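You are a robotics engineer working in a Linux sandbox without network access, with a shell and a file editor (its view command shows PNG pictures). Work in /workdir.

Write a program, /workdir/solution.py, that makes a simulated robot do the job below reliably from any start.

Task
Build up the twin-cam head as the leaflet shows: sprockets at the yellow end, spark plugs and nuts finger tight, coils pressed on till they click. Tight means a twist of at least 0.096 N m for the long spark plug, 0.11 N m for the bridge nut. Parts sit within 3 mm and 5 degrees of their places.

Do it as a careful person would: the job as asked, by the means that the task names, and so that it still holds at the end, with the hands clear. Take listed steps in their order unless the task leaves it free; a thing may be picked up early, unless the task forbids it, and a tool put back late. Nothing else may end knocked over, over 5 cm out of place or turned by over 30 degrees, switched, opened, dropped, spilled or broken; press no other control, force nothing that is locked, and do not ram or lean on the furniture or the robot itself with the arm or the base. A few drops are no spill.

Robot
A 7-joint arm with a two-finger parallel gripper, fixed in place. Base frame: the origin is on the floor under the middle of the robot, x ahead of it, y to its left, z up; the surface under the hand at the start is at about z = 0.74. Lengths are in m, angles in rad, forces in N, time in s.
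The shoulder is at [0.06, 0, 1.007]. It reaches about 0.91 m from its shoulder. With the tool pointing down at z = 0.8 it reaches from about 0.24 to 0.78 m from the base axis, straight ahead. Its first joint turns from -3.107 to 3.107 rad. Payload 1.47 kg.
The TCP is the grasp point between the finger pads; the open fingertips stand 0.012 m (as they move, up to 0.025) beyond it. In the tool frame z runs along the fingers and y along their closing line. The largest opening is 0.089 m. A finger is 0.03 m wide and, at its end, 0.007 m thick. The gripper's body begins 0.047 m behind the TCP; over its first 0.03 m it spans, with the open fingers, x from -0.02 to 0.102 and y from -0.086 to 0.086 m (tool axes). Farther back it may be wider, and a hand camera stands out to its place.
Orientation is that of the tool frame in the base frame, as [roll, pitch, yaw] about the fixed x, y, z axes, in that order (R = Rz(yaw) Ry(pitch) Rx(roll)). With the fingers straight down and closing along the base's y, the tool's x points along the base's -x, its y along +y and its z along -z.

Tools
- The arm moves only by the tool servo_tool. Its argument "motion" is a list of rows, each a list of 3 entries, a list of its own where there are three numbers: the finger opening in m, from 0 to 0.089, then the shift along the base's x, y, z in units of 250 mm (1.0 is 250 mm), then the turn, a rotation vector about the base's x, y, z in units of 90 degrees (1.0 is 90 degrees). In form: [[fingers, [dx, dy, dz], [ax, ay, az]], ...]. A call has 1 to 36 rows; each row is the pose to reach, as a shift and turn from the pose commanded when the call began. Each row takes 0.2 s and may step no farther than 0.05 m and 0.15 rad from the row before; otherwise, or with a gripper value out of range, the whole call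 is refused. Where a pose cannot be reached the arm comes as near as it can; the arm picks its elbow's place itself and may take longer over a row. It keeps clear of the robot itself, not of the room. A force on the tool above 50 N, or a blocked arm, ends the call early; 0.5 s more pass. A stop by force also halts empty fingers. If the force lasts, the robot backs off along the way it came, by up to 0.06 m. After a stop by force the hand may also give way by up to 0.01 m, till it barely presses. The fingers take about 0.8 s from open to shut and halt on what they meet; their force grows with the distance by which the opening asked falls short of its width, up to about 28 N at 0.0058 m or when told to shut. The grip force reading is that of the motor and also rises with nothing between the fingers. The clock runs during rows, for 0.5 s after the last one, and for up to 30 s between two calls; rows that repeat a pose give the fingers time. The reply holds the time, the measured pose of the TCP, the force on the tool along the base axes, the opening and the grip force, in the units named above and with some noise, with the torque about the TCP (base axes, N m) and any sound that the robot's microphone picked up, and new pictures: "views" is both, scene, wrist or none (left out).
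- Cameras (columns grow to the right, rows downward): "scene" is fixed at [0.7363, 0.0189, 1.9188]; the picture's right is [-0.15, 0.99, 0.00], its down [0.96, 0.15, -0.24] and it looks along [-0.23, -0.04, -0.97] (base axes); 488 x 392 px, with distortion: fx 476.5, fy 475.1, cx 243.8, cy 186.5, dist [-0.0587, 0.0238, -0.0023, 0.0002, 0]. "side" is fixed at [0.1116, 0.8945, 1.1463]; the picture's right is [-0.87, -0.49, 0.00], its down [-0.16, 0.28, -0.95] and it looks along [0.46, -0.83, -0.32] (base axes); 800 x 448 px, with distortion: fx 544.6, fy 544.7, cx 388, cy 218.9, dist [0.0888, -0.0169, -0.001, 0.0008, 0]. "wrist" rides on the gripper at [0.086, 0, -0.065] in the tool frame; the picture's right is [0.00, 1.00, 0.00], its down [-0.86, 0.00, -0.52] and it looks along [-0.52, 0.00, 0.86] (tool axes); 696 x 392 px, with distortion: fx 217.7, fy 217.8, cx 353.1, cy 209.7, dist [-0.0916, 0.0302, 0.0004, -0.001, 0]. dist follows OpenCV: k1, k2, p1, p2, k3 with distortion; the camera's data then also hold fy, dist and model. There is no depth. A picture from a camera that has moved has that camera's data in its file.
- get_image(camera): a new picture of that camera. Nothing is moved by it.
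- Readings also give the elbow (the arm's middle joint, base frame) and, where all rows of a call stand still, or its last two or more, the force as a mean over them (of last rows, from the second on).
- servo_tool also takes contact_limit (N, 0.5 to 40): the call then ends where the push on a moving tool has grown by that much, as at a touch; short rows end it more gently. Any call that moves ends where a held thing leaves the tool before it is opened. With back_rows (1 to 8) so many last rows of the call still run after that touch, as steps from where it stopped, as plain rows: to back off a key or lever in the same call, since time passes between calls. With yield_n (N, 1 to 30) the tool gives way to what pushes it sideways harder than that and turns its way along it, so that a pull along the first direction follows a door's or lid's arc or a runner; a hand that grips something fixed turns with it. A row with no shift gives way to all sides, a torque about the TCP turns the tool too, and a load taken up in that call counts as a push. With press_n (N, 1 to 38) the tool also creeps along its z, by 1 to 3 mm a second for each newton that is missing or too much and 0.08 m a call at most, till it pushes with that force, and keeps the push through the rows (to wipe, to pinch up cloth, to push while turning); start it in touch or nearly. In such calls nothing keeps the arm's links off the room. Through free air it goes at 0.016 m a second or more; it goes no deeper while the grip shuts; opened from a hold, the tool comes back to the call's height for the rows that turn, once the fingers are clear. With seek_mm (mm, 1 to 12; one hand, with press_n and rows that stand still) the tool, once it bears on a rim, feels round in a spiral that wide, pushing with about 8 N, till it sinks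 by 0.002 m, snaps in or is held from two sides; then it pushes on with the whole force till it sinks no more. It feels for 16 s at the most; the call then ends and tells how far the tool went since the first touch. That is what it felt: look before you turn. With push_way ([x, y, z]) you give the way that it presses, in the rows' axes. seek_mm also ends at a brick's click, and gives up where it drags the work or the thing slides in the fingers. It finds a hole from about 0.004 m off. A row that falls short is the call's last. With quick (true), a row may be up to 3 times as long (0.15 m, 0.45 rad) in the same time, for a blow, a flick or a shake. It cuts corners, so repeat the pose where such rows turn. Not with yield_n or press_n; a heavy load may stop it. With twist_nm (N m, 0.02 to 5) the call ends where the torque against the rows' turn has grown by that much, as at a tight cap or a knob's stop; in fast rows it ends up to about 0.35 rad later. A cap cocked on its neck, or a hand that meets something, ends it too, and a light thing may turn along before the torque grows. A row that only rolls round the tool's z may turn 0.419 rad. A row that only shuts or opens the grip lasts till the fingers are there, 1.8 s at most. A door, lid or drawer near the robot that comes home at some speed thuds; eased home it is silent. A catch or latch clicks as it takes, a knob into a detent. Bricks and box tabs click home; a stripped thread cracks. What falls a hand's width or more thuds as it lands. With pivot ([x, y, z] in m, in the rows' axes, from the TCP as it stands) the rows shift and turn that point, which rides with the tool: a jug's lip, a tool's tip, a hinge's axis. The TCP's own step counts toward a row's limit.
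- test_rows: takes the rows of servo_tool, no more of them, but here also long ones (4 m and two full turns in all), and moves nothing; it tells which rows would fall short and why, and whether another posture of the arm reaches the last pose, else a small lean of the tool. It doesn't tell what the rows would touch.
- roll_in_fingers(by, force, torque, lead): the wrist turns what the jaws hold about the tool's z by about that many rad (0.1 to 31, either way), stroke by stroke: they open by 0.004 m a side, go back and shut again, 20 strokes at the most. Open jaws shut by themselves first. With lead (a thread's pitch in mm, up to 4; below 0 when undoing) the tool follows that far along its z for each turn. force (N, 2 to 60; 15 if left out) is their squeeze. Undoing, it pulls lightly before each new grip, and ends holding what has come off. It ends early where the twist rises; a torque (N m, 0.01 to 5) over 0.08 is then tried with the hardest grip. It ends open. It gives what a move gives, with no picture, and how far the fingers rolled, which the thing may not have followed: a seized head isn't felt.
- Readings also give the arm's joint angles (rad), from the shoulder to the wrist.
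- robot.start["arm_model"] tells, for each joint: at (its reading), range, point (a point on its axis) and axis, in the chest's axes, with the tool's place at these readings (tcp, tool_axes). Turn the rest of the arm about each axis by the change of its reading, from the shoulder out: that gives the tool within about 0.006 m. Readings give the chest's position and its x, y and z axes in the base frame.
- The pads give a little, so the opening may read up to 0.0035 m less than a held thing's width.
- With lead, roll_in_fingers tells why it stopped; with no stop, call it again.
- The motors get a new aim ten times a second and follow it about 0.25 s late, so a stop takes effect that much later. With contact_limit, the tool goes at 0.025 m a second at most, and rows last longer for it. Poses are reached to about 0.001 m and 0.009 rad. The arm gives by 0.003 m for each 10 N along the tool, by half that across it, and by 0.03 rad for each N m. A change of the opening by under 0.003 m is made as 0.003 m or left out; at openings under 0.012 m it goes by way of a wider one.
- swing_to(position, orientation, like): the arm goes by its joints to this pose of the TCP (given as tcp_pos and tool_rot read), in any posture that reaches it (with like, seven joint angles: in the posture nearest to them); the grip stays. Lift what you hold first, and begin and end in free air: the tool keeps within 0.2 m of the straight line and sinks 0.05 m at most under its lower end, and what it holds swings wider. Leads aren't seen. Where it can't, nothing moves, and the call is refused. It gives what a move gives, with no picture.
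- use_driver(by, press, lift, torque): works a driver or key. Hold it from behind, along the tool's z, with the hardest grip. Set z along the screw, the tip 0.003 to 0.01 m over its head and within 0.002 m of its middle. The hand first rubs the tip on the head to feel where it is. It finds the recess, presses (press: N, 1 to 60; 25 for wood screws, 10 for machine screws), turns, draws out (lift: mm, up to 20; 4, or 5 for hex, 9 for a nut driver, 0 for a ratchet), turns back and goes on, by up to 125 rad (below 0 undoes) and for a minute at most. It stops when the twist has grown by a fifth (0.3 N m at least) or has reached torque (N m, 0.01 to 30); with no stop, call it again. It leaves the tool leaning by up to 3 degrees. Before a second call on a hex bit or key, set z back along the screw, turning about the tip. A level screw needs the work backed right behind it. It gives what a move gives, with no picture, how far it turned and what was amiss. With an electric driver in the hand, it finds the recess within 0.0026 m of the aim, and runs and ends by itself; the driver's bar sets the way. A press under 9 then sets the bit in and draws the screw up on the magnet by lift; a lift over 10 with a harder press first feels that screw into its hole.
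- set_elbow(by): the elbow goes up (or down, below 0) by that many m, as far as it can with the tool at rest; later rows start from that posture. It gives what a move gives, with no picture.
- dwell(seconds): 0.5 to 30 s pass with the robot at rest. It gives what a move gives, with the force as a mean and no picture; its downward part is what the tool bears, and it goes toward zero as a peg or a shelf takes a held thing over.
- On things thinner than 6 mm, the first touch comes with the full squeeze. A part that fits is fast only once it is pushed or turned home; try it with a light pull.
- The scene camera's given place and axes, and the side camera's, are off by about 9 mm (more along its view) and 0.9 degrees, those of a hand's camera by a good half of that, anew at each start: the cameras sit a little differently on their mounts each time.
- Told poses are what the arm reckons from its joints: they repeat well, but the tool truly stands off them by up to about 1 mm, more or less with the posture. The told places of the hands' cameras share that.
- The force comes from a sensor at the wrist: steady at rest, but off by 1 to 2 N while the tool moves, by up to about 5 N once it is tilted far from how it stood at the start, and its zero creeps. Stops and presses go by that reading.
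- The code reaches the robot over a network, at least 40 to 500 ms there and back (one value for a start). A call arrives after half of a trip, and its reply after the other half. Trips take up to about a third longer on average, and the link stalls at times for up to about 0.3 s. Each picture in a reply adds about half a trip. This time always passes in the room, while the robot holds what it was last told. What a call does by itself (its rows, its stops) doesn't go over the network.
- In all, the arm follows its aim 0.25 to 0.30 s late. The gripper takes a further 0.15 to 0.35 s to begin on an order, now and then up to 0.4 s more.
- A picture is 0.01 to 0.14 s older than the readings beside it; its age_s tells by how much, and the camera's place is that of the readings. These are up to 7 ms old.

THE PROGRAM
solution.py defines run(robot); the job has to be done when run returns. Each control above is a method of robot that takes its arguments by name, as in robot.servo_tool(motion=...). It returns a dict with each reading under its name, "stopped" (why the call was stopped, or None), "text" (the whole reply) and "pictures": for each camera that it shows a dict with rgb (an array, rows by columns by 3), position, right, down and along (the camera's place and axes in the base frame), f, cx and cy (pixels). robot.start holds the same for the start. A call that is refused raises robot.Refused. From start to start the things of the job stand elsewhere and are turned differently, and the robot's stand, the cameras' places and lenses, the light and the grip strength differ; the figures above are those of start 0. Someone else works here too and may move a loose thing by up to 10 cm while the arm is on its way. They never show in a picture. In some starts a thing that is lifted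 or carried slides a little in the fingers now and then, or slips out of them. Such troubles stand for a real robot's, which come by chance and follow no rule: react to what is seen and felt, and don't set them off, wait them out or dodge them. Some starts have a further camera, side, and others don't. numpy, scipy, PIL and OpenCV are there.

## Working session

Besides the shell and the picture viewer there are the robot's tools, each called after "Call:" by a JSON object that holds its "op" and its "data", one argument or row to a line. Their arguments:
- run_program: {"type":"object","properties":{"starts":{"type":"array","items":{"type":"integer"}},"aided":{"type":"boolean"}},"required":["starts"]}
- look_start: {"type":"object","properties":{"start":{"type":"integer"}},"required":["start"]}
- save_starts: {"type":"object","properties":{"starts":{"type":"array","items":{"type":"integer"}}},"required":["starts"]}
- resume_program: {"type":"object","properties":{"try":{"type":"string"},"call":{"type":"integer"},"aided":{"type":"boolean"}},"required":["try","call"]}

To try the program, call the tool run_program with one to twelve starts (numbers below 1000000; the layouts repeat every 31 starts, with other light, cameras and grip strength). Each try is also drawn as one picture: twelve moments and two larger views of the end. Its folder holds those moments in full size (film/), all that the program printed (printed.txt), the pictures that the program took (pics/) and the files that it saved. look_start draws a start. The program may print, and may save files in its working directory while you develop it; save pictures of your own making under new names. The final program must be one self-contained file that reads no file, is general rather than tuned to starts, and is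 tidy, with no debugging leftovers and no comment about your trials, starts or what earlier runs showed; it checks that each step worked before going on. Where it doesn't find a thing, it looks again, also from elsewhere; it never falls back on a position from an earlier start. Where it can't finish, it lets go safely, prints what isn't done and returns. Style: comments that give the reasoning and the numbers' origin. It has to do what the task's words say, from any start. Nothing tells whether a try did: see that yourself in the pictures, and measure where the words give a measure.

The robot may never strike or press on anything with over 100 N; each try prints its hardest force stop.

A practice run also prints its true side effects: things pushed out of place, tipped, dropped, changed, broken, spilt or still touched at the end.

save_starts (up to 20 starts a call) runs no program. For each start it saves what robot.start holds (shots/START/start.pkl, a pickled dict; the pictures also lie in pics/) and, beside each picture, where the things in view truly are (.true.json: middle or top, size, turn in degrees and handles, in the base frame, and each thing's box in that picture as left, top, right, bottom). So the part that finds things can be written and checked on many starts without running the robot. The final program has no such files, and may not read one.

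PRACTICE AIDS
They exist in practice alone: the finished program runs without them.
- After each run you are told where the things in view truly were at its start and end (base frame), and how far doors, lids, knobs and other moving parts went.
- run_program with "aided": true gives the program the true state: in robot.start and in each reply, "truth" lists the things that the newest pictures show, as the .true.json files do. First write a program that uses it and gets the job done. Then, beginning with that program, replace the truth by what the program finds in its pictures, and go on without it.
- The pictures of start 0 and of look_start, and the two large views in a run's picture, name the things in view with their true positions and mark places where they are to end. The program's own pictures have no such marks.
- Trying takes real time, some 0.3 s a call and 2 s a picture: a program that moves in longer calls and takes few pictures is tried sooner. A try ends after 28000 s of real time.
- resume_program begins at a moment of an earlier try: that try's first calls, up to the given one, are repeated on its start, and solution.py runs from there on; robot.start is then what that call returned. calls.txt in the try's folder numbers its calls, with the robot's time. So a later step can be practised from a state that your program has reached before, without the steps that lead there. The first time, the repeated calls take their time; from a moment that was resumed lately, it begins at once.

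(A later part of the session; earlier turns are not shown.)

```bash
cd /workdir && ls && wc -l src/*.py && cat src/a_geometry.py src/b_models.py
```

```text
__pycache__
ba0.py
ba1.py
build.sh
core.py
data.py
dev.py
ef.py
exp1.py
kin0.py
lg.sh
lib0.py
lib1.py
m5.py
mock.py
ov.py
pics
runs
shots
solution.py
src
src_016
src_017
start0
t1.py
t2.py
t2b.py
t2c.py
t3.py
t4.py
t5.py
t6.py
t7.py
t8.py
t9.py
tr.py
v
v004.npy
viz.py
wrapper.py
x004.npy
  165 src/a_geometry.py
  309 src/b_models.py
  286 src/c_vision.py
  209 src/d_arm.py
  253 src/e_bench.py
  173 src/e_finder.py
  168 src/f_grips.py
  309 src/g_job.py
 1872 total
"""Builds up the twin-cam head in the leaflet's order: plugs, tappets, camshafts, bridges, nuts, coils.

All seeing is done with the wrist camera. Every thing has a small model: a colour pattern that finds it
in pictures laid flat onto the table, edges that fix its pose, and solids that the hand has to keep clear
of. Sizes were measured in close pictures and are written in mm; poses are 4 x 4 matrices in m.
"""
import heapq
from contextlib import suppress
from dataclasses import dataclass, field, replace
from functools import cached_property, lru_cache
from itertools import islice, product

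import cv2
import numpy as np
from scipy import fft, ndimage, sparse
from scipy.optimize import least_squares
from scipy.sparse.csgraph import dijkstra
from scipy.spatial.transform import Rotation

MM = 0.001
DEG = np.pi / 180
X, Y, Z = np.eye(3)
inv = np.linalg.inv
norm = np.linalg.norm


class Trouble(Exception):
    """A step did not work out."""


class Short(Trouble):
    """The arm could not take a pose from the posture it was in."""


class Missing(Exception):
    """A thing is nowhere to be seen."""


# ---------------------------------------------------------------- frames and solids

def pose(position=(0, 0, 0), rotation=(0, 0, 0)):
    T = np.eye(4)
    T[:3, :3] = Rotation.from_rotvec(rotation).as_matrix()
    T[:3, 3] = position
    return T


def shift(x=0.0, y=0.0, z=0.0):
    return pose((x * MM, y * MM, z * MM))


def raised(T, mm):
    return shift(z=mm) @ T


def turn(axis, angle):
    return pose(rotation=axis * angle)


def nudged(T, step):
    """T moved by six numbers in its own frame: a shift and a rotation vector."""
    return T @ pose(step[:3], step[3:])


def apply(T, points):
    return points @ T[:3, :3].T + T[:3, 3]


def spin(A, B):
    """The rotation vector, in base axes, that takes A's orientation to B's."""
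    return Rotation.from_matrix(B[:3, :3] @ A[:3, :3].T).as_rotvec()


def between(A, B, share):
    T = pose(rotation=spin(A, B) * share) @ A
    T[:3, 3] = A[:3, 3] + share * (B[:3, 3] - A[:3, 3])
    return T


def heading(T):
    return np.arctan2(T[1, 0], T[0, 0])


def apart(A, B):
    return norm(A[:3, 3] - B[:3, 3])


def wrapped(angle):
    return (angle + np.pi) % (2 * np.pi) - np.pi


def unit(v):
    return v / (norm(v, axis=-1, keepdims=True) + 1e-12)


# A solid is (pose, half sizes, whether it is a cylinder about its own z).

def box(x, y, z):
    spans = np.sort(np.array([x, y, z], float)) * MM
    return pose(spans.mean(1)), (spans[:, 1] - spans[:, 0]) / 2, False


def post(radius, z, x=0, y=0):
    return shift(x, y, np.mean(z)), np.array([radius, radius, abs(z[1] - z[0]) / 2]) * MM, True


def shaft(radius, x):
    return placed(turn(Y, np.pi / 2), [post(radius, x)])[0]


def placed(T, solids):
    return [(T @ S, half, is_round) for S, half, is_round in solids]


def distance(points, solids, horizon=0.03):
    """Signed distance from each point to the nearest solid, exact up to the horizon."""
    nearest = np.full(len(points), horizon)
    low, high = points.min(0) - horizon, points.max(0) + horizon
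    for S, half, is_round in solids:
        extent = np.abs(S[:3, :3]) @ half
        if np.any(S[:3, 3] + extent < low) or np.any(S[:3, 3] - extent > high):
            continue
        q = np.abs((points - S[:3, 3]) @ S[:3, :3])
        d = np.c_[np.hypot(q[:, 0], q[:, 1]), q[:, 2]] - half[1:] if is_round else q - half
        nearest = np.minimum(nearest, norm(np.maximum(d, 0), axis=1) + np.minimum(d.max(1), 0))
    return nearest


def skin(solids, step):
    """Points all over the solids' faces, about a step apart."""
    points = []
    for S, half, is_round in solids:
        grid = np.stack(np.meshgrid(*[np.linspace(-1, 1, int(2 * h / step) + 2) for h in half]), -1).reshape(-1, 3)
        grid = grid[np.abs(grid).max(1) > 0.999]
        if is_round:
            grid[:, :2] = unit(grid[:, :2]) * np.abs(grid[:, :2]).max(1, keepdims=True)
        points.append(apply(S, grid * half))
    return np.vstack(points)


# ---------------------------------------------------------------- the hand

TIP = 25.0                 # mm from the TCP to the fingertips at openings up to 30 mm
OPEN = 0.089
DOWN = turn(X, np.pi)      # fingers down, camera toward the base's +x


def tip_length(gap):
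    """The fingers ride on 55 mm links, so their tips draw back from 25 to 12 mm as they open."""
    return np.sqrt(55 ** 2 - (gap / MM / 2 - 9) ** 2) - 30


@lru_cache(maxsize=None)
def hand_points(gap_mm):
    """Points on the fingers, linkage and body, and on the bulk behind them, in the tool frame."""
    tip, inner = tip_length(gap_mm * MM), gap_mm / 2
    fingers, links = [], []
    for s in (-1, 1):
        fingers += [box((-15, 15), (s * inner, s * (inner + 8)), (tip - 4, tip)),
                    box((-15, 15), (s * inner, s * (inner + 11.5)), (tip - 42, tip - 5))]
        links += [box((-15, 15), (s * (inner + 2), s * (inner + 24)), (tip - 56, tip - 38)),
                  box((-15, 15), (s * (inner + 5), s * (inner + 48)), (tip - 75, tip - 52))]
    palm = [box((-20, 37), (-52, 52), (-90, -47))]
    bulk = [box((60, 105), (-48, 48), (-90, -47)), box((-58, 105), (-62, 62), (-150, -90)), post(58, (-300, -150))]
    return np.vstack([skin(fingers, 0.004), skin(links + palm, 0.007)]), skin(bulk, 0.014)


# ---------------------------------------------------------------- models of the things

COLOURS = ("light", "blue", "yellow", "rosy", "green", "wood", "brass", "red", "grey", "dark")


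def edge(points, tangents, normals, colour, rising, radius=0.0):
    """Rows of point, tangent, normal, limb radius, colour and whether that rises (1) or falls (-1) along the normal.

    With 0, any change of that colour or of brightness will do."""
    rows = np.zeros((len(points), 12))
    rows[:, :3], rows[:, 3:6], rows[:, 6:9] = points * MM, tangents, normals
    rows[:, 9:] = radius * MM, COLOURS.index(colour), rising
    return rows


def ring(centre, radius, colour, rising, count=24, flare=0):
    """A level circle; flare tips its normals up or down, for the rim of an end face that may be seen from the side."""
    t = np.arange(count) * 2 * np.pi / count
    out = np.c_[np.cos(t), np.sin(t), 0 * t]
    return edge(centre + radius * out, np.cross(Z, out), out + flare * Z, colour, rising)


def hoop(centre, axis, radius, toward, colour, rising, angles):
    """Points round a cylinder, where one material follows another along its axis."""
    t = np.array(angles)[:, None] * DEG
    out = np.cos(t) * toward + np.sin(t) * np.cross(axis, toward)
    return edge(centre + radius * out, np.cross(axis, out), axis, colour, rising)


def line(a, b, normal, colour, rising, count):
    return edge(np.linspace(a, b, count), unit(np.subtract(b, a)), normal, colour, rising)


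def rectangle(x, y, z, colour, rising, count):
    """The four sides of a level face, short of its corners."""
    return np.vstack([line((x[0] + 2, at, z), (x[1] - 2, at, z), out, colour, rising, count) for at, out in zip(y, (-Y, Y))]
                     + [line((at, y[0] + 2, z), (at, y[1] - 2, z), out, colour, rising, count) for at, out in zip(x, (-X, X))])


def limbs(a, b, radius, colour, rising, count):
    """The two outlines of a cylinder; where they lie on it depends on the view."""
    return np.vstack([edge(np.linspace(a, b, count), unit(np.subtract(b, a)), 0, colour, rising, r)
                      for r in (radius, -radius)])


def patch(x, y):
    axes = [np.linspace(*span, int(abs(span[1] - span[0]) / 1.5) + 2) for span in (x, y)]
    return np.stack(np.meshgrid(*axes), -1).reshape(-1, 2) * MM


def disc(outer, inner=0, x=0, y=0):
    points = patch((-outer, outer), (-outer, outer))
    r = norm(points, axis=1) / MM
    return points[(r >= inner) & (r <= outer)] + (x * MM, y * MM)


def border(x, y, start=3, width=6):
    """A band round a rectangle."""
    points = patch(np.add(x, (-start - width, start + width)), np.add(y, (-start - width, start + width)))
    outside = np.abs(points / MM - (np.mean(x), np.mean(y))) - (np.ptp(x) / 2, np.ptp(y) / 2)
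    return points[outside.max(1) >= start]


@dataclass(eq=False)
class Kind:
    """How a part looks while it lies one way up, or, with stances, after a fall.

    pattern: (colour, mm over its support, weight, patches) as seen from above; a good match scores near 1.
    rest, stance: the origin's height over the support, and the orientation at yaw 0.
    turns: yaws (degrees) that look different from each other.
    loose: how far the pose may be from a match, as x, y, z (mm) and roll, pitch, yaw (degrees) in level axes.
    stances: the orientations in which it can come to rest."""
    name: str
    solids: list
    pattern: list
    rest: float = 0
    stance: np.ndarray = field(default_factory=pose)
    turns: int = 360
    edges: np.ndarray = None
    loose: tuple = (5, 5, 0.4, 0, 0, 0)
    least: float = 0.45
    count: int = 1
    part: "Kind" = None
    stances: tuple = ()

    def __post_init__(self):
        self.part = self.part or self

    @cached_property
    def hull(self):
        return skin(self.solids, 0.006)


ON_ITS_SIDE, UPSIDE_DOWN = turn(Y, np.pi / 2), turn(X, np.pi)


def both(*values):
    return [s * v for v in values for s in (-1, 1)]


# The head's frame lies in the middle of its deck: x toward the yellow end, y toward the exhaust side.
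DECK = 80
BORES = list(product(both(22, 58), both(45)))
WELLS = [(x, 0) for x in both(40)]
STUDS = list(product(both(92), both(68.5)))
DRAINS = list(product(both(73.5), both(19)))
HEAD = Kind(
    "head", rest=DECK, turns=180, loose=(5, 5, 0.4, 0, 0, 3), least=0.5,
    solids=[box((-103, 103), (-83, 83), (-DECK, 0))] + placed(shift(z=-40), [shaft(17, (-124, -100))])
    + [box((s * 83, s * 101), (-80, 80), (0, 27)) for s in (-1, 1)]
    + [box((-101, 101), (s * 73, s * 81), (0, 3)) for s in (-1, 1)]
    + [post(4, (27, 60), *at) for at in STUDS] + [post(14, (0, 4), *at) for at in WELLS],
    pattern=[("grey", DECK, 0.6, [patch((-98, 98), (-76, 76))]),
             ("grey", DECK, -0.3, [border((-103, 103), (-83, 83), 8)]),
             ("light", DECK, 0.8, [disc(20, 16, *at) for at in BORES] + [disc(13, 9, *at) for at in WELLS]),
             ("light", DECK, -0.8, [disc(13.5, 9, *at) for at in BORES] + [disc(6, 0, *at) for at in WELLS] * 4)],
    edges=np.vstack([ring((*at, 0), 14.4, "light", 1) for at in BORES]
                    + [ring((*at, 0), 4.5, "light", 1, 12) for at in DRAINS]
                    + [ring((*at, 4), 7.15, "light", 1, 16) for at in WELLS]))

TAPPET = Kind(
    "tappet", rest=13, turns=0, count=8, solids=[post(14, (-13, 13))],
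    pattern=[("grey", 26, 1.1, [disc(12)]), ("grey", 26, -1.6, [disc(22, 17)])],
    edges=np.vstack([ring((0, 0, 13), 13.9, "grey", -1, 32), ring((0, 0, 13), 11.7, "light", 1, 32)]))

NUT = Kind(
    "nut", rest=6, turns=0, count=4, least=0.3, solids=[post(9, (-6, -5)), post(7.2, (-5, 6))],
    pattern=[("brass", 6, 1.2, [disc(7)]), ("brass", 6, -2.0, [disc(19, 13)])],
    edges=np.vstack([ring((0, 0, 6), 4, "yellow", 1), ring((0, 0, -5.2), 9, "yellow", -1)]))

PLUG = Kind(
    "spark plug", rest=48, turns=0, count=2, least=0.3, loose=(5, 5, 0.4, 0.7, 0.7, 0),
    solids=[post(7, (-41, -24)), post(9.4, (-24, -3)), post(5.5, (-3, 33)), post(3, (33, 41))],
    pattern=[(colour, h, weight, [points]) for h in (50, 62, 74) for colour, weight, points in
             (("grey", 0.3, disc(4)), ("grey", -0.35, disc(18, 12)), ("blue", 0.15, disc(4)), ("blue", -0.15, disc(18, 12)))],
    edges=np.vstack([limbs((0, 0, 1), (0, 0, 31), 5.5, "blue", -1, 16), limbs((0, 0, 35), (0, 0, 40), 3, "blue", 0, 4),
                     ring((0, 0, 41), 3, "blue", 0, 12)]))

BRIDGE = Kind(
    "bridge", rest=11, turns=180, count=2, loose=(5, 5, 0.4, 0, 0, 3),
    solids=[box((-80, 80), (-9, 9), (-11, 11)), box((-50, 50), (-3, 3), (11, 14))],
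    pattern=[("grey", 22, 0.9, [patch((-78, 78), (-6, 6))]), ("grey", 22, -0.8, [patch((-80, 80), (s * 14, s * 19)) for s in (-1, 1)]),
             ("grey", 22, -0.2, [patch((s * 84, s * 90), (-7, 7)) for s in (-1, 1)]),
             ("light", 22, 0.25, [patch((s * 52, s * 61), (-5, 5)) for s in (-1, 1)]),
             ("light", 22, -0.25, [disc(3, 0, x) for x in both(68.5)])],
    edges=np.vstack([ring((x, 0, 11), 4.5, "light", 1) for x in both(68.5)]
                    + [line((-76, 9 * s, 11), (76, 9 * s, 11), s * Y, "grey", -1, 20) for s in (-1, 1)]
                    + [line((80 * s, -6, 11), (80 * s, 6, 11), s * X, "grey", -1, 5) for s in (-1, 1)]))

# A camshaft's frame lies between the middle lobes, x toward the sprocket, the lobes' noses level.
LOBES = both(22, 58)
NECKS = [(-78, -67), (-49, -31), (-13, 13), (31, 49), (67, 76)]
LOBE_CIRCLES = [(x, y, radius) for x in LOBES for y, radius in ((0, 15), (14.5 * np.sign(x), 7.5))]


def camshaft(name, has_phaser):
    solids = [shaft(9.2, (-105, 112)), shaft(12, (-105, -80)), shaft(16, (78, 106)), shaft(35.5, (112, 118)),
              shaft(27, (118, 135)) if has_phaser else shaft(6, (118, 124)), shaft(6, (118, 141 if has_phaser else 124))]
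    solids += [placed(shift(x, y), [shaft(radius, (-7, 7))])[0] for x, y, radius in LOBE_CIRCLES]
    pattern = [("grey", 42, 0.55, [patch((-100, 105), (-6, 6))]), ("grey", 38, -0.5, [patch((-100, 75), (s * 24, s * 29)) for s in (-1, 1)]),
               ("light", 50, 0.45, [patch((x - 5, x + 5), (-7, 7)) for x in LOBES + both(92)]),
               ("light", 46, -0.45, [patch((a + 2, b - 2), (-6, 6)) for a, b in NECKS]),
               ("dark", 42, 0.3, [patch((112, 118), (-30, 30))]),
               ("brass", 50, 0.15 if has_phaser else -0.3, [patch((122, 134), (-20, 20))])]
    edges = [limbs((a, 0, 0), (b, 0, 0), 9.2, "light", 1, (b - a) // 3) for a, b in NECKS]
    edges += [hoop((x + 6.8 * s, 0, 0), s * X, 14.8, Z, "light", -1, range(-24, 25, 12)) for x in LOBES for s in (-1, 1)]
    return Kind(name, solids, pattern, rest=36, edges=np.vstack(edges), loose=(5, 5, 10, 0, 6, 3))


INLET, EXHAUST = camshaft("inlet camshaft", True), camshaft("exhaust camshaft", False)

# A coil's frame lies at its middle, z toward its head, x toward the connector.
ROUND = range(0, 360, 15)
COIL = Kind(
    "coil", rest=16, count=2, loose=(6, 6, 8, 0, 10, 3), stance=ON_ITS_SIDE @ turn(Z, np.pi),
    solids=[post(10.75, (-47, -2)), post(11.2, (-2, 25)), box((-16, 16), (-13, 13), (26, 46)),
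            box((-13, 13), (-16, 16), (26, 46)), box((16, 27), (-8, 8), (29, 43))],
    pattern=[("red", 16, 0.75, [patch((-44, -5), (-7, 7))]), ("red", 16, -0.6, [border((-47, -2), (-11, 11))]),
             ("grey", 18, 0.3, [patch((1, 44), (-8, 8))]), ("wood", 18, -0.2, [patch((1, 44), (-8, 8))])],
    edges=np.vstack([limbs((0, 0, -45), (0, 0, -5), 10.75, "rosy", -1, 16), limbs((0, 0, 1), (0, 0, 22), 11.2, "light", 1, 7),
                     hoop((0, 0, -2), Z, 11, X, "rosy", -1, ROUND), hoop((0, 0, -47), -Z, 10.5, X, "rosy", -1, ROUND)]))
STANDING_COIL = replace(
    COIL, rest=59, stance=pose(), turns=0, loose=(5, 5, 5, 2, 2, 0), least=0.5,
    edges=np.vstack([COIL.edges, rectangle((-12, 12), (-12, 12), 47, "light", 0, 8), rectangle((16, 27), (-8, 8), 43, "light", 0, 5)]),
    pattern=[("grey", 104, 0.5, [disc(13)]), ("grey", 104, -0.4, [disc(36, 29)]), ("red", 24, 1.0, [disc(9)]),
             ("red", 24, -1.0, [disc(40, 30)])])

LYING_PLUG = replace(
    PLUG, rest=8, stance=ON_ITS_SIDE, turns=360, least=0.45,
    pattern=[("grey", 10, 0.8, [patch((-38, 34), (-3.5, 3.5))]), ("grey", 10, -0.8, [patch((-40, 40), (s * 13, s * 18)) for s in (-1, 1)]),
             ("light", 10, 0.3, [patch((0, 28), (-3, 3))]), ("light", 10, -0.3, [patch((-39, -26), (-4, 4))])])
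LOOKS = {INLET: [INLET], EXHAUST: [EXHAUST], BRIDGE: [BRIDGE], COIL: [COIL, STANDING_COIL], PLUG: [PLUG, LYING_PLUG],
         TAPPET: [TAPPET], NUT: [NUT]}


def fallen(part, stances, yaws, edges):
    """After a fall a thing may lie any way up and on any background, so all its edges count."""
    return replace(part, edges=np.vstack(edges), loose=(6, 6, 6, 10 * (part is not COIL), 10, 10),
                   stances=tuple(turn(Z, yaw * DEG) @ stance for stance in stances
                                 for yaw in (yaws if abs(stance[2, 2]) < 0.5 or part.turns else (0,))))


FACES = [turn(X, k * np.pi / 2) for k in range(4)]
FALLEN = {kind.part: kind for kind in [
    fallen(TAPPET, [pose(), ON_ITS_SIDE], range(0, 180, 30),
           [ring((0, 0, 13 * s), 13.9, "grey", 0, 32, s) for s in (-1, 1)] + [ring((0, 0, 13 * s), 11.9, "light", 1) for s in (-1, 1)]
           + [limbs((0, 0, -11), (0, 0, 11), 14, "grey", 0, 10)]),
    fallen(NUT, [pose(), UPSIDE_DOWN, ON_ITS_SIDE], range(0, 360, 30),
           [ring((0, 0, 6 * s), 4, "yellow", 1, 16) for s in (-1, 1)] + [limbs((0, 0, -3), (0, 0, 5), 6.9, "yellow", -1, 6),
            ring((0, 0, -5.5), 8.8, "yellow", -1, flare=-1), ring((0, 0, 6), 6.9, "yellow", -1, 16, 1)]),
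    fallen(PLUG, [ON_ITS_SIDE], (0, 180),
           [limbs((0, 0, 0), (0, 0, 30), 5.5, "grey", 0, 12), limbs((0, 0, -39), (0, 0, -26), 7, "light", 1, 8),
            limbs((0, 0, -23), (0, 0, -18), 9.4, "grey", 0, 3), limbs((0, 0, 35), (0, 0, 40), 3, "grey", 0, 3),
            hoop((0, 0, -41), -Z, 6.5, X, "light", 1, ROUND), hoop((0, 0, -24), Z, 7.5, X, "light", 1, ROUND)]),
    fallen(BRIDGE, FACES[:3], (0, 180),
           [ring((x, 0, z), 4.5, "light", 1) for x in both(68.5) for z in both(11)]
           + [line((-76, y, 11), (76, y, 11), (0, y, 11), "grey", 0, 20) for y in both(9)]
           + [line((a, y, -11), (b, y, -11), (0, y, -11), "grey", 0, (b - a) // 6) for y in both(9) for a, b in ((-78, -59), (-31, 31), (59, 78))]
           + [line((x, -6, -11), (x, 6, -11), X, "grey", 0, 4) for x in both(33, 57, 80)]
           + [line((x, -6, 11), (x, 6, 11), X, "grey", 0, 4) for x in both(80)]
           + [line((x, y, -8), (x, y, 8), X, "grey", 0, 4) for x in both(80) for y in both(9)]
           + [line((-48, y, 14), (48, y, 14), Y, "light", 0, 12) for y in both(3)]),
    fallen(COIL, [COIL.stance], (0, 180), [COIL.edges])]
    + [fallen(cam, [turn(X, roll * DEG) for roll in range(0, 360, 45)], (0, 180),
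              [limbs((a, 0, 0), (b, 0, 0), 9.2, "light", 1, (b - a) // 5) for a, b in NECKS]
              + [limbs((x - 5, y, 0), (x + 5, y, 0), radius, "grey", 0, 5) for x, y, radius in LOBE_CIRCLES]
              + [hoop((x + 6.8 * s, 0, 0), s * X, 14.8, Z, "light", 0, range(0, 360, 30)) for x in LOBES for s in (-1, 1)])
       for cam in (INLET, EXHAUST)]}

# What merely stands in the way.
TRAY = Kind("tray", [box((-121, 121), (-61, 61), (0, 16))], turns=180,
            pattern=[("wood", 14, 1, [patch((-118, 118), (-58, 58))]), ("wood", 14, -0.8, [border((-120, 120), (-60, 60))])])
CRADLE = Kind("cradle", [box((-105, 105), (-85, 85), (0, 10))] + [box((s * 83, s * 102), (-72, 72), (0, 43)) for s in (-1, 1)],
              turns=180, least=0.35,
              pattern=[("green", 10, -1, [patch((-102, 102), (-82, 82))]), ("wood", 10, -0.8, [border((-105, 105), (-85, 85))]),
                       ("wood", 10, 0.6, [patch((-102, 102), (-82, 82))]),
                       ("wood", 43, 0.4, [patch((s * 85, s * 100), (-68, 68)) for s in (-1, 1)])])
RACK = Kind("rack", [box((-126, 0), (-29, 29), (0, 24)), box((0, 126), (-29, 29), (0, 12))] + [post(5, (12, 42), x) for x in (31, 95)],
            pattern=[("wood", 24, 0.5, [patch((-124, -2), (-26, 26))]), ("wood", 12, 0.5, [patch((2, 124), (-26, 26))]),
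                     ("wood", 18, -0.8, [border((-126, 126), (-29, 29), 5)]),
                     ("grey", 50, 0.1, [disc(5, 0, x) for x in (-96, -36)])])
# An A3 sheet on a stand that leans back by 25 degrees; its frame lies in the middle of its lower edge, x behind it.
LEAFLET = Kind("leaflet", placed(turn(Y, 25 * DEG), [box((-3, 6), (-213, 213), (0, 305))]) + [box((0, 190), (-213, 213), (0, 8))],
               pattern=[("grey", h, weight / 3, [patch(np.add(x, 0.466 * h), y) for y in ys]) for h in (10, 60, 120)
                        for weight, x, ys in ((1, (2, 8), [(-205, 205)]), (-0.6, (0, 8), [(-235, -215), (215, 235)]))]
               + [("grey", 4, -0.6, [patch((-14, -4), (-205, 205))])])


@dataclass(eq=False)
class Seat:
    """A place on the head. turns are the yaws that the thing may go on at; entry is how far (mm) it sinks
    from the first touch it can make; release is by how many mm the fingers open to leave it."""
    part: Kind
    pose: np.ndarray
    turns: tuple
    entry: float
    release: float


# In the leaflet's order. Heights over the deck follow from the sizes: the plug as it stands on its thread,
# the nut on the stud's tip, the coil as it hangs loose on the plug.
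SEATS = ([Seat(PLUG, shift(*at, 33), ROUND, 38, 8) for at in WELLS]
         + [Seat(TAPPET, shift(*at, -1), ROUND, 14, 7) for at in BORES]
         + [Seat(INLET, shift(0, -45, 27), (0,), 14, 8), Seat(EXHAUST, shift(0, 45, 27), (0,), 14, 8)]
         + [Seat(BRIDGE, shift(x, 0, 38.5) @ turn(Z, np.pi / 2), (0, 180), 33, 6) for x in both(92)]
         + [Seat(NUT, shift(*at, 63.2), ROUND, 3, 8) for at in STUDS]
         + [Seat(COIL, shift(*at, 74.5) @ turn(Z, -np.pi / 2), ROUND, 42, 12) for at in WELLS])
PITCH = 1.25                # mm, of both threads
# The twist to stop at (N m: half as much again as is asked, to allow for the sensor), and the thread's length in turns.
THREADS = {PLUG: (0.15, 4), NUT: (0.17, 6)}


@dataclass(eq=False)
class Thing:
    kind: Kind
    pose: np.ndarray
    seat: Seat = None           # once it is on the head
    rolled: float = 0.0         # rad that it has been screwed down
    has_clicked: bool = False
    tried: list = field(default_factory=list)       # tool poses that it has been gripped at

    @property
    def part(self):
        return self.kind.part

    @property
    def solids(self):
        return placed(self.pose, self.kind.solids)

    @property
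    def axis(self):
        return self.pose[:3, 0 if self.part in (INLET, EXHAUST, BRIDGE) else 2]

    @property
    def stands(self):
        return abs(self.axis[2]) > 0.75

    @property
    def level(self):
        """Its frame, turned so that z points about up and, where it lies, x along it."""
        if self.part is BRIDGE:
            return max((self.pose @ R for R in FACES + [ON_ITS_SIDE, inv(ON_ITS_SIDE)]), key=lambda T: T[2, 2])
        if self.stands:
            return self.pose @ turn(X, np.pi * (self.axis[2] < 0))
        T, side = self.pose.copy(), unit(np.cross(Z, self.axis))
        T[:3, :3] = np.c_[self.axis, side, np.cross(self.axis, side)]
        return T
```

```bash
cd /workdir && cat src/c_vision.py
```

```text
# ---------------------------------------------------------------- pictures

def ramp(value, low, high):
    return np.clip((value - low) / (high - low), 0, 1)


class View:
    """A wrist picture, split into colour maps, with the pose of the tool that took it."""

    def __init__(self, picture, tool, gap, eye):
        self.tool, self.gap, self.eye = tool, gap, eye
        self.rgb = picture["rgb"]
        self.size = np.array(self.rgb.shape[1::-1])
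        self.told = pose(picture["position"])
        self.told[:3, :3] = Rotation.from_matrix(np.transpose([picture[k] for k in ("right", "down", "along")])).as_matrix()
        self.focal = np.array([picture["f"], picture.get("fy", picture["f"])])
        self.centre = np.array([picture["cx"], picture["cy"]])
        self.dist = picture.get("dist", [0] * 5)
        self.maps = eye.colour_maps(self.rgb)

    @property
    def camera(self):
        return nudged(self.told, self.eye.error)

    def project(self, points, camera=None):
        camera = self.camera if camera is None else camera
        q = (points - camera[:3, 3]) @ camera[:3, :3]
        depth = np.maximum(q[..., 2], 1e-3)
        x, y = np.clip(q[..., 0] / depth, -4, 4), np.clip(q[..., 1] / depth, -4, 4)
        k1, k2, p1, p2, k3 = self.dist
        r2 = x * x + y * y
        gain = 1 + r2 * (k1 + r2 * (k2 + r2 * k3))
        bent = [x * gain + 2 * p1 * x * y + p2 * (r2 + 2 * x * x), y * gain + p1 * (r2 + 2 * y * y) + 2 * p2 * x * y]
        return np.stack(bent, -1) * self.focal + self.centre

    def colour(self, name, uv, how=cv2.INTER_LINEAR):
        return sample(self.maps[COLOURS.index(name)].astype(np.float32), uv, how)

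    def unhidden(self, carried=None):
        """1 where neither the hand nor what it carries is in the way."""
        points = hand_points(round(self.gap / MM))[0]
        points = apply(self.tool, points if carried is None else np.vstack([points, carried]))
        depth = apply(inv(self.camera), points)[:, 2]
        radii = self.focal[0] * self.eye.doubt / np.maximum(depth, 0.02)
        mask = np.zeros(self.size[::-1], np.uint8)
        mask[3:-3, 3:-3] = 1
        for (u, v), radius in zip(self.project(points)[depth > 0.02], radii[depth > 0.02]):
            cv2.circle(mask, (int(u), int(v)), int(radius), 0, -1)
        return mask


def sample(image, uv, how=cv2.INTER_LINEAR):
    uv = np.asarray(uv, np.float32)
    return cv2.remap(image, uv[..., 0], uv[..., 1], how)


class Eye:
    """What is learnt about the wrist camera: how it sits on its mount, and its colour cast."""

    def __init__(self):
        self.error = np.zeros(6)
        self.doubt = 0.012          # m by which the fingers' outline is widened; smaller once calibrated
        self.mat = np.array([84.0, 110.0, 105.0])

    def colour_maps(self, rgb):
        """Materials are told apart by log ratios to the green mat's colour, which cancels exposure and cast."""
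        sharp = rgb.astype(np.float32) + 5
        soft = cv2.GaussianBlur(sharp, (0, 0), 0.7)
        r, g, b = np.moveaxis(soft[::3, ::3], -1, 0)
        on_mat = (r < 0.86 * g) & (b > 0.8 * g) & (b < 1.08 * g) & (g > 50)
        if on_mat.mean() > 0.05:
            self.mat = np.median(soft[::3, ::3][on_mat], axis=0)
        r, g, b = np.moveaxis(np.log(soft / self.mat.astype(np.float32)), -1, 0)
        redness, yellowness = r - g - 0.25, g - b + 0.085      # both are 0 on bare metal
        green, warm = ramp(-redness, 0.04, 0.2), ramp(yellowness, 0.08, 0.2)
        red, brass = ramp(redness - 0.4 * yellowness, 0.18, 0.5), ramp(yellowness, 0.38, 0.6)
        grey = (1 - green) * (1 - warm) * (1 - red)
        ruddy, light, blue = np.moveaxis(sharp / (2 * self.mat).astype(np.float32), -1, 0)
        wood, dark = warm * (1 - green) * (1 - brass) * (1 - red), ramp(-g, 0.2, 0.7) * (1 - green)
        maps = [light, blue, 0.8 * ruddy - blue, ruddy - 1.5 * light, green * (1 - brass), wood, brass * (1 - red), red, grey, dark]
        return np.stack(maps).astype(np.float16)


class Plan:
    """Pictures laid flat onto level planes and averaged: only what lies at a plane's height stays sharp."""
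    CELL = 0.002

    def __init__(self, views, table, low, high):
        self.views, self.table, self.low = views, table, np.array(low, float)
        self.shape = tuple(fft.next_fast_len(int(n), True) for n in (np.array(high) - low) / self.CELL)
        self.grid = self.low + np.moveaxis(np.indices(self.shape), 0, -1) * self.CELL
        self.masks = [view.unhidden() for view in views]
        self.layers = {}

    def cells(self, points):
        cells = np.rint((points[..., :2] - self.low) / self.CELL).astype(int)
        return tuple(np.moveaxis(np.clip(cells, 0, np.array(self.shape) - 1), -1, 0))

    def layer(self, colour, height):
        if (colour, height) not in self.layers:
            coarse = self.grid[::4, ::4]
            points = np.dstack([coarse, np.full(coarse.shape[:2], self.table + height * MM)])
            cells = np.moveaxis(np.indices(self.shape)[::-1], 0, -1) / 4
            total, weights = np.zeros(self.shape, np.float32), np.full(self.shape, 1e-4, np.float32)
            for view, mask in zip(self.views, self.masks):
                rays = view.camera[:3, 3] - points
                # Steep views count most: in them tall things hide least.
                steep = np.maximum(rays[..., 2] / norm(rays, axis=-1), 0) ** 6
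                fine = sample(np.dstack([view.project(points), steep]).astype(np.float32), cells)
                weight = fine[..., 2] * sample(mask, fine[..., :2], cv2.INTER_NEAREST)
                total += weight * view.colour(colour, fine[..., :2])
                weights += weight
            self.layers[colour, height] = total / weights
        return self.layers[colour, height]

    def score(self, kind, places, lift):
        """The pattern's score at places given as rows of x, y, yaw."""
        total = 0
        for colour, height, weight, patches in kind.pattern:
            points = np.vstack(patches)
            points = points[::1 + len(points) // 500] @ (1, 1j)
            at = (places[:, :1] + 1j * places[:, 1:2] + np.exp(1j * places[:, 2:]) * points - self.low @ (1, 1j)) / self.CELL
            total = total + weight * sample(self.layer(colour, height + lift), np.dstack([at.imag, at.real])).mean(1)
        return total

    def match(self, kind, allowed=True, lift=0, most=None):
        """The best separate matches of a kind's pattern, as (score, pose)."""
        step = 8 * DEG
        best, best_yaw = np.full(self.shape, -9.0), np.zeros(self.shape)
        spectra = {(c, h): fft.rfft2(self.layer(c, h + lift)) for c, h, _, _ in kind.pattern}
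        for yaw in np.arange(0, max(kind.turns, 1) * DEG, step):
            kernels = {key: np.zeros(self.shape, np.float32) for key in spectra}
            for colour, height, weight, patches in kind.pattern:
                at = -np.exp(1j * yaw) * (np.vstack(patches) @ (1, 1j)) / self.CELL
                cells = tuple(np.rint(v).astype(int) % n for v, n in zip((at.real, at.imag), self.shape))
                np.add.at(kernels[colour, height], cells, weight / len(at))
            score = fft.irfft2(sum(spectra[key] * fft.rfft2(kernels[key]) for key in spectra), self.shape)
            best_yaw[score > best] = yaw
            best = np.maximum(best, score)
        best = np.where(allowed, best, -9)
        found = []
        for _ in range(most or kind.count + 3):
            cell = np.unravel_index(best.argmax(), self.shape)
            if best[cell] < 0.6 * kind.least:
                break
            place = np.r_[self.grid[cell], best_yaw[cell]]
            for scale in (1, 0.5, 0.25):
                places = place + scale * np.array(list(product(*[range(-2, 3)] * 3))) * (
                    self.CELL, self.CELL, step / 4 if kind.turns else 0)
                scores = self.score(kind, places, lift)
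                place = places[scores.argmax()]
            T = pose((*place[:2], self.table + (kind.rest + lift) * MM), Z * place[2]) @ kind.stance
            best[self.under(placed(T, kind.solids), 0.006)] = -9
            best[norm(self.grid - self.grid[cell], axis=-1) < 0.012] = -9
            if scores.max() >= kind.least:
                found.append((scores.max(), T))
        return sorted(found, key=lambda match: -match[0])

    def under(self, solids, margin):
        """The cells beneath the solids."""
        covered = np.zeros(self.shape, np.uint8)
        for solid in solids:
            cells = (skin([solid], np.max(solid[1]) / 2)[:, :2] - self.low) / self.CELL
            cv2.fillConvexPoly(covered, cv2.convexHull(np.rint(cells[:, ::-1]).astype(np.int32)), 1)
        return cv2.distanceTransform(1 - covered, cv2.DIST_L2, 3) <= margin / self.CELL


def outline(kind, T, viewpoint):
    """The kind's edge points in its own frame, with limbs where they lie as seen from the viewpoint."""
    points, tangents, normals, radius = np.split(kind.edges[:, :10].copy(), (3, 6, 9), axis=1)
    to_camera = apply(inv(T), viewpoint) - points
    to_camera -= tangents * np.sum(to_camera * tangents, 1, keepdims=True)
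    sine = np.abs(radius) / norm(to_camera, axis=1, keepdims=True)
    side = np.sign(radius) * np.cross(tangents, unit(to_camera))
    rim = side * np.sqrt(1 - np.minimum(sine, 1) ** 2) + unit(to_camera) * sine
    return points + np.abs(radius) * rim, tangents, np.where(radius != 0, rim, normals)


def in_sight(view, mask, points, solids):
    """Which points are in the picture, with neither the mask nor a solid before them."""
    rays = points[:, None] + unit(view.camera[:3, 3] - points)[:, None] * np.r_[2:10:2, 10:90:5][:, None] * MM
    free = distance(rays.reshape(-1, 3), solids, 0.001).reshape(len(points), -1).min(1) > -0.0006
    return free & (sample(mask, view.project(points)[None], cv2.INTER_NEAREST)[0] > 0)


def find_edges(view, mask, kind, T, solids, reach):
    """Looks across each visible model edge, up to reach pixels, for the picture's edge.

    Returns the model points that found one, where they found it, the direction looked along, and how many looked."""
    own, tangents, normals = outline(kind, T, view.camera[:3, 3])
    points = apply(T, own)
    uv = view.project(points)
    across = unit(view.project(apply(T, own + 1e-4 * tangents)) - uv)[:, ::-1] * (1, -1)
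    lean = np.sum(across * (view.project(apply(T, own + 1e-4 * normals)) - uv), 1)
    across *= np.sign(lean)[:, None]
    seen = in_sight(view, mask, points, solids)
    offsets = np.arange(-reach - 1, reach + 1.01, 0.25)
    scans = uv[:, None] + offsets[:, None] * across[:, None]
    colours, rising = kind.edges[:, 10].astype(int), kind.edges[:, 11:]
    profiles = np.zeros((len(COLOURS), *scans.shape[:2]))
    for colour in {0, *colours}:
        profiles[colour] = view.colour(COLOURS[colour], scans, cv2.INTER_CUBIC)
    slopes = profiles[..., 6:] - profiles[..., :-6]
    slope = slopes[colours, np.arange(len(own))]
    # Noise passes twice as easily for an edge of either sign, so that has to be stronger.
    slope = np.where(rising == 0, np.maximum(np.abs(slope), np.abs(slopes[0])) - 0.02, slope * rising)
    left, middle, right, offsets = slope[:, :-2], slope[:, 1:-1], slope[:, 2:], offsets[4:-4]
    strength = np.where((middle >= left) & (middle >= right), middle, 0)
    best = np.arange(len(own)), np.argmax(strength * np.exp(-(offsets / reach) ** 2), 1)
    offset = offsets[best[1]] + 0.125 * (left - right)[best] / ((left + right - 2 * middle)[best] - 1e-9)
    found = seen & (strength[best] > 0.03)
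    return own[found], (uv + offset[:, None] * across)[found], across[found], seen.sum()


def softened(misses, scale):
    """Misses beyond the scale belong to some other edge, and count for less and less (Cauchy's loss)."""
    return np.sign(misses) * scale * np.sqrt(np.log1p((misses / scale) ** 2))


def fit(kind, T, views, loose=None, axes=None, obstacles=(), carried=None, start=6.0, calibrate=False):
    """Moves T, within what is loose, till the model's edges lie on the pictures' edges.

    Returns the pose and the share of the visible edge that matches to a pixel. loose counts along T's own axes
    or the given ones; start is how far (mm) the edges may be off at first. With calibrate, the camera's place
    on its mount is fitted too."""
    axes = T if axes is None else axes
    spread = np.array(kind.loose if loose is None else loose) * np.repeat([MM, DEG], 3)
    spread = np.r_[spread, np.repeat([0.008, 0.02], 3) * calibrate]
    free, eye = spread > 0, views[0].eye
    first_error, masks = eye.error.copy(), [view.unhidden(carried) for view in views]

    def unpack(x):
        step = np.zeros(12)
        step[free] = x * spread[free]
        return nudged(axes, step[:6]) @ inv(axes) @ T, first_error + step[6:]

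    def misses(x):
        moved, error = unpack(x)
        return np.concatenate([np.sum((view.project(apply(moved, own), nudged(view.told, error)) - uv) * across, 1)
                               for view, (own, uv, across, _) in zip(views, finds)])

    x = np.zeros(free.sum())
    for share in (1, 0.6, 0.35, 0.2, 0):
        now, eye.error = unpack(x)
        solids = placed(now, kind.solids) + list(obstacles)
        reaches = [np.clip(share * start * MM * view.focal[0] / apart(view.camera, now), 1.5, 14) for view in views]
        finds = [find_edges(view, mask, kind, now, solids, reach) for view, mask, reach in zip(views, masks, reaches)]
        x = least_squares(lambda x: np.r_[softened(misses(x), max(reaches) / 3), x], x, ftol=1e-4, xtol=1e-4).x
    now, eye.error = unpack(x)
    return now, np.sum(np.abs(misses(x)) < 1) / max(sum(find[3] for find in finds), 12)


def turned_to_connector(T, views):
    """A coil's pose, turned about its axis so that the grey connector and the black sides of its head match best."""
    connector = skin([box((19, 27), (-8, 8), (31, 43))], 0.004)
    side = skin([box((16, 16), (-10, 10), (31, 43))], 0.004)
    sides = np.vstack([apply(turn(Z, k * np.pi / 2), side) for k in (1, 2, 3)])
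    masks = [view.unhidden() for view in views]

    def score(T):
        total = 0
        for view, mask in zip(views, masks):
            for points, solids, sign in ((connector, COIL.solids[:-1], -1), (sides, COIL.solids, 1)):
                points = apply(T, points)
                uv = view.project(points)[None]
                black = ramp(-view.colour("light", uv), -0.42, -0.27)
                fits = view.colour("grey", uv) * (1 - black) if sign < 0 else black
                total += np.mean((fits - 0.5) * in_sight(view, mask, points, placed(T, solids)))
        return total

    return max((T @ turn(Z, angle * DEG) for angle in range(0, 360, 10)), key=score)


def turned_to_shim(T, views):
    """A tappet's pose with z toward its shim, which is evenly lit from some side; the hollow always shows floor and wall.

    Between the darkest and the brightest twentieth there is a fifth at most on a shim, and two fifths in a hollow."""
    def unevenness(T):
        face = apply(T @ shift(z=13), np.pad(disc(9.5), ((0, 0), (0, 1))))
        levels = [np.percentile(view.colour("light", view.project(face)[None]), (5, 95))
                  for view in views if unit(view.camera[:3, 3] - T[:3, 3]) @ T[:3, 2] > 0.3]
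        return min([(high - low) / (high + 0.1) for low, high in levels], default=0.33)

    return min(T, T @ UPSIDE_DOWN, key=unevenness)
```

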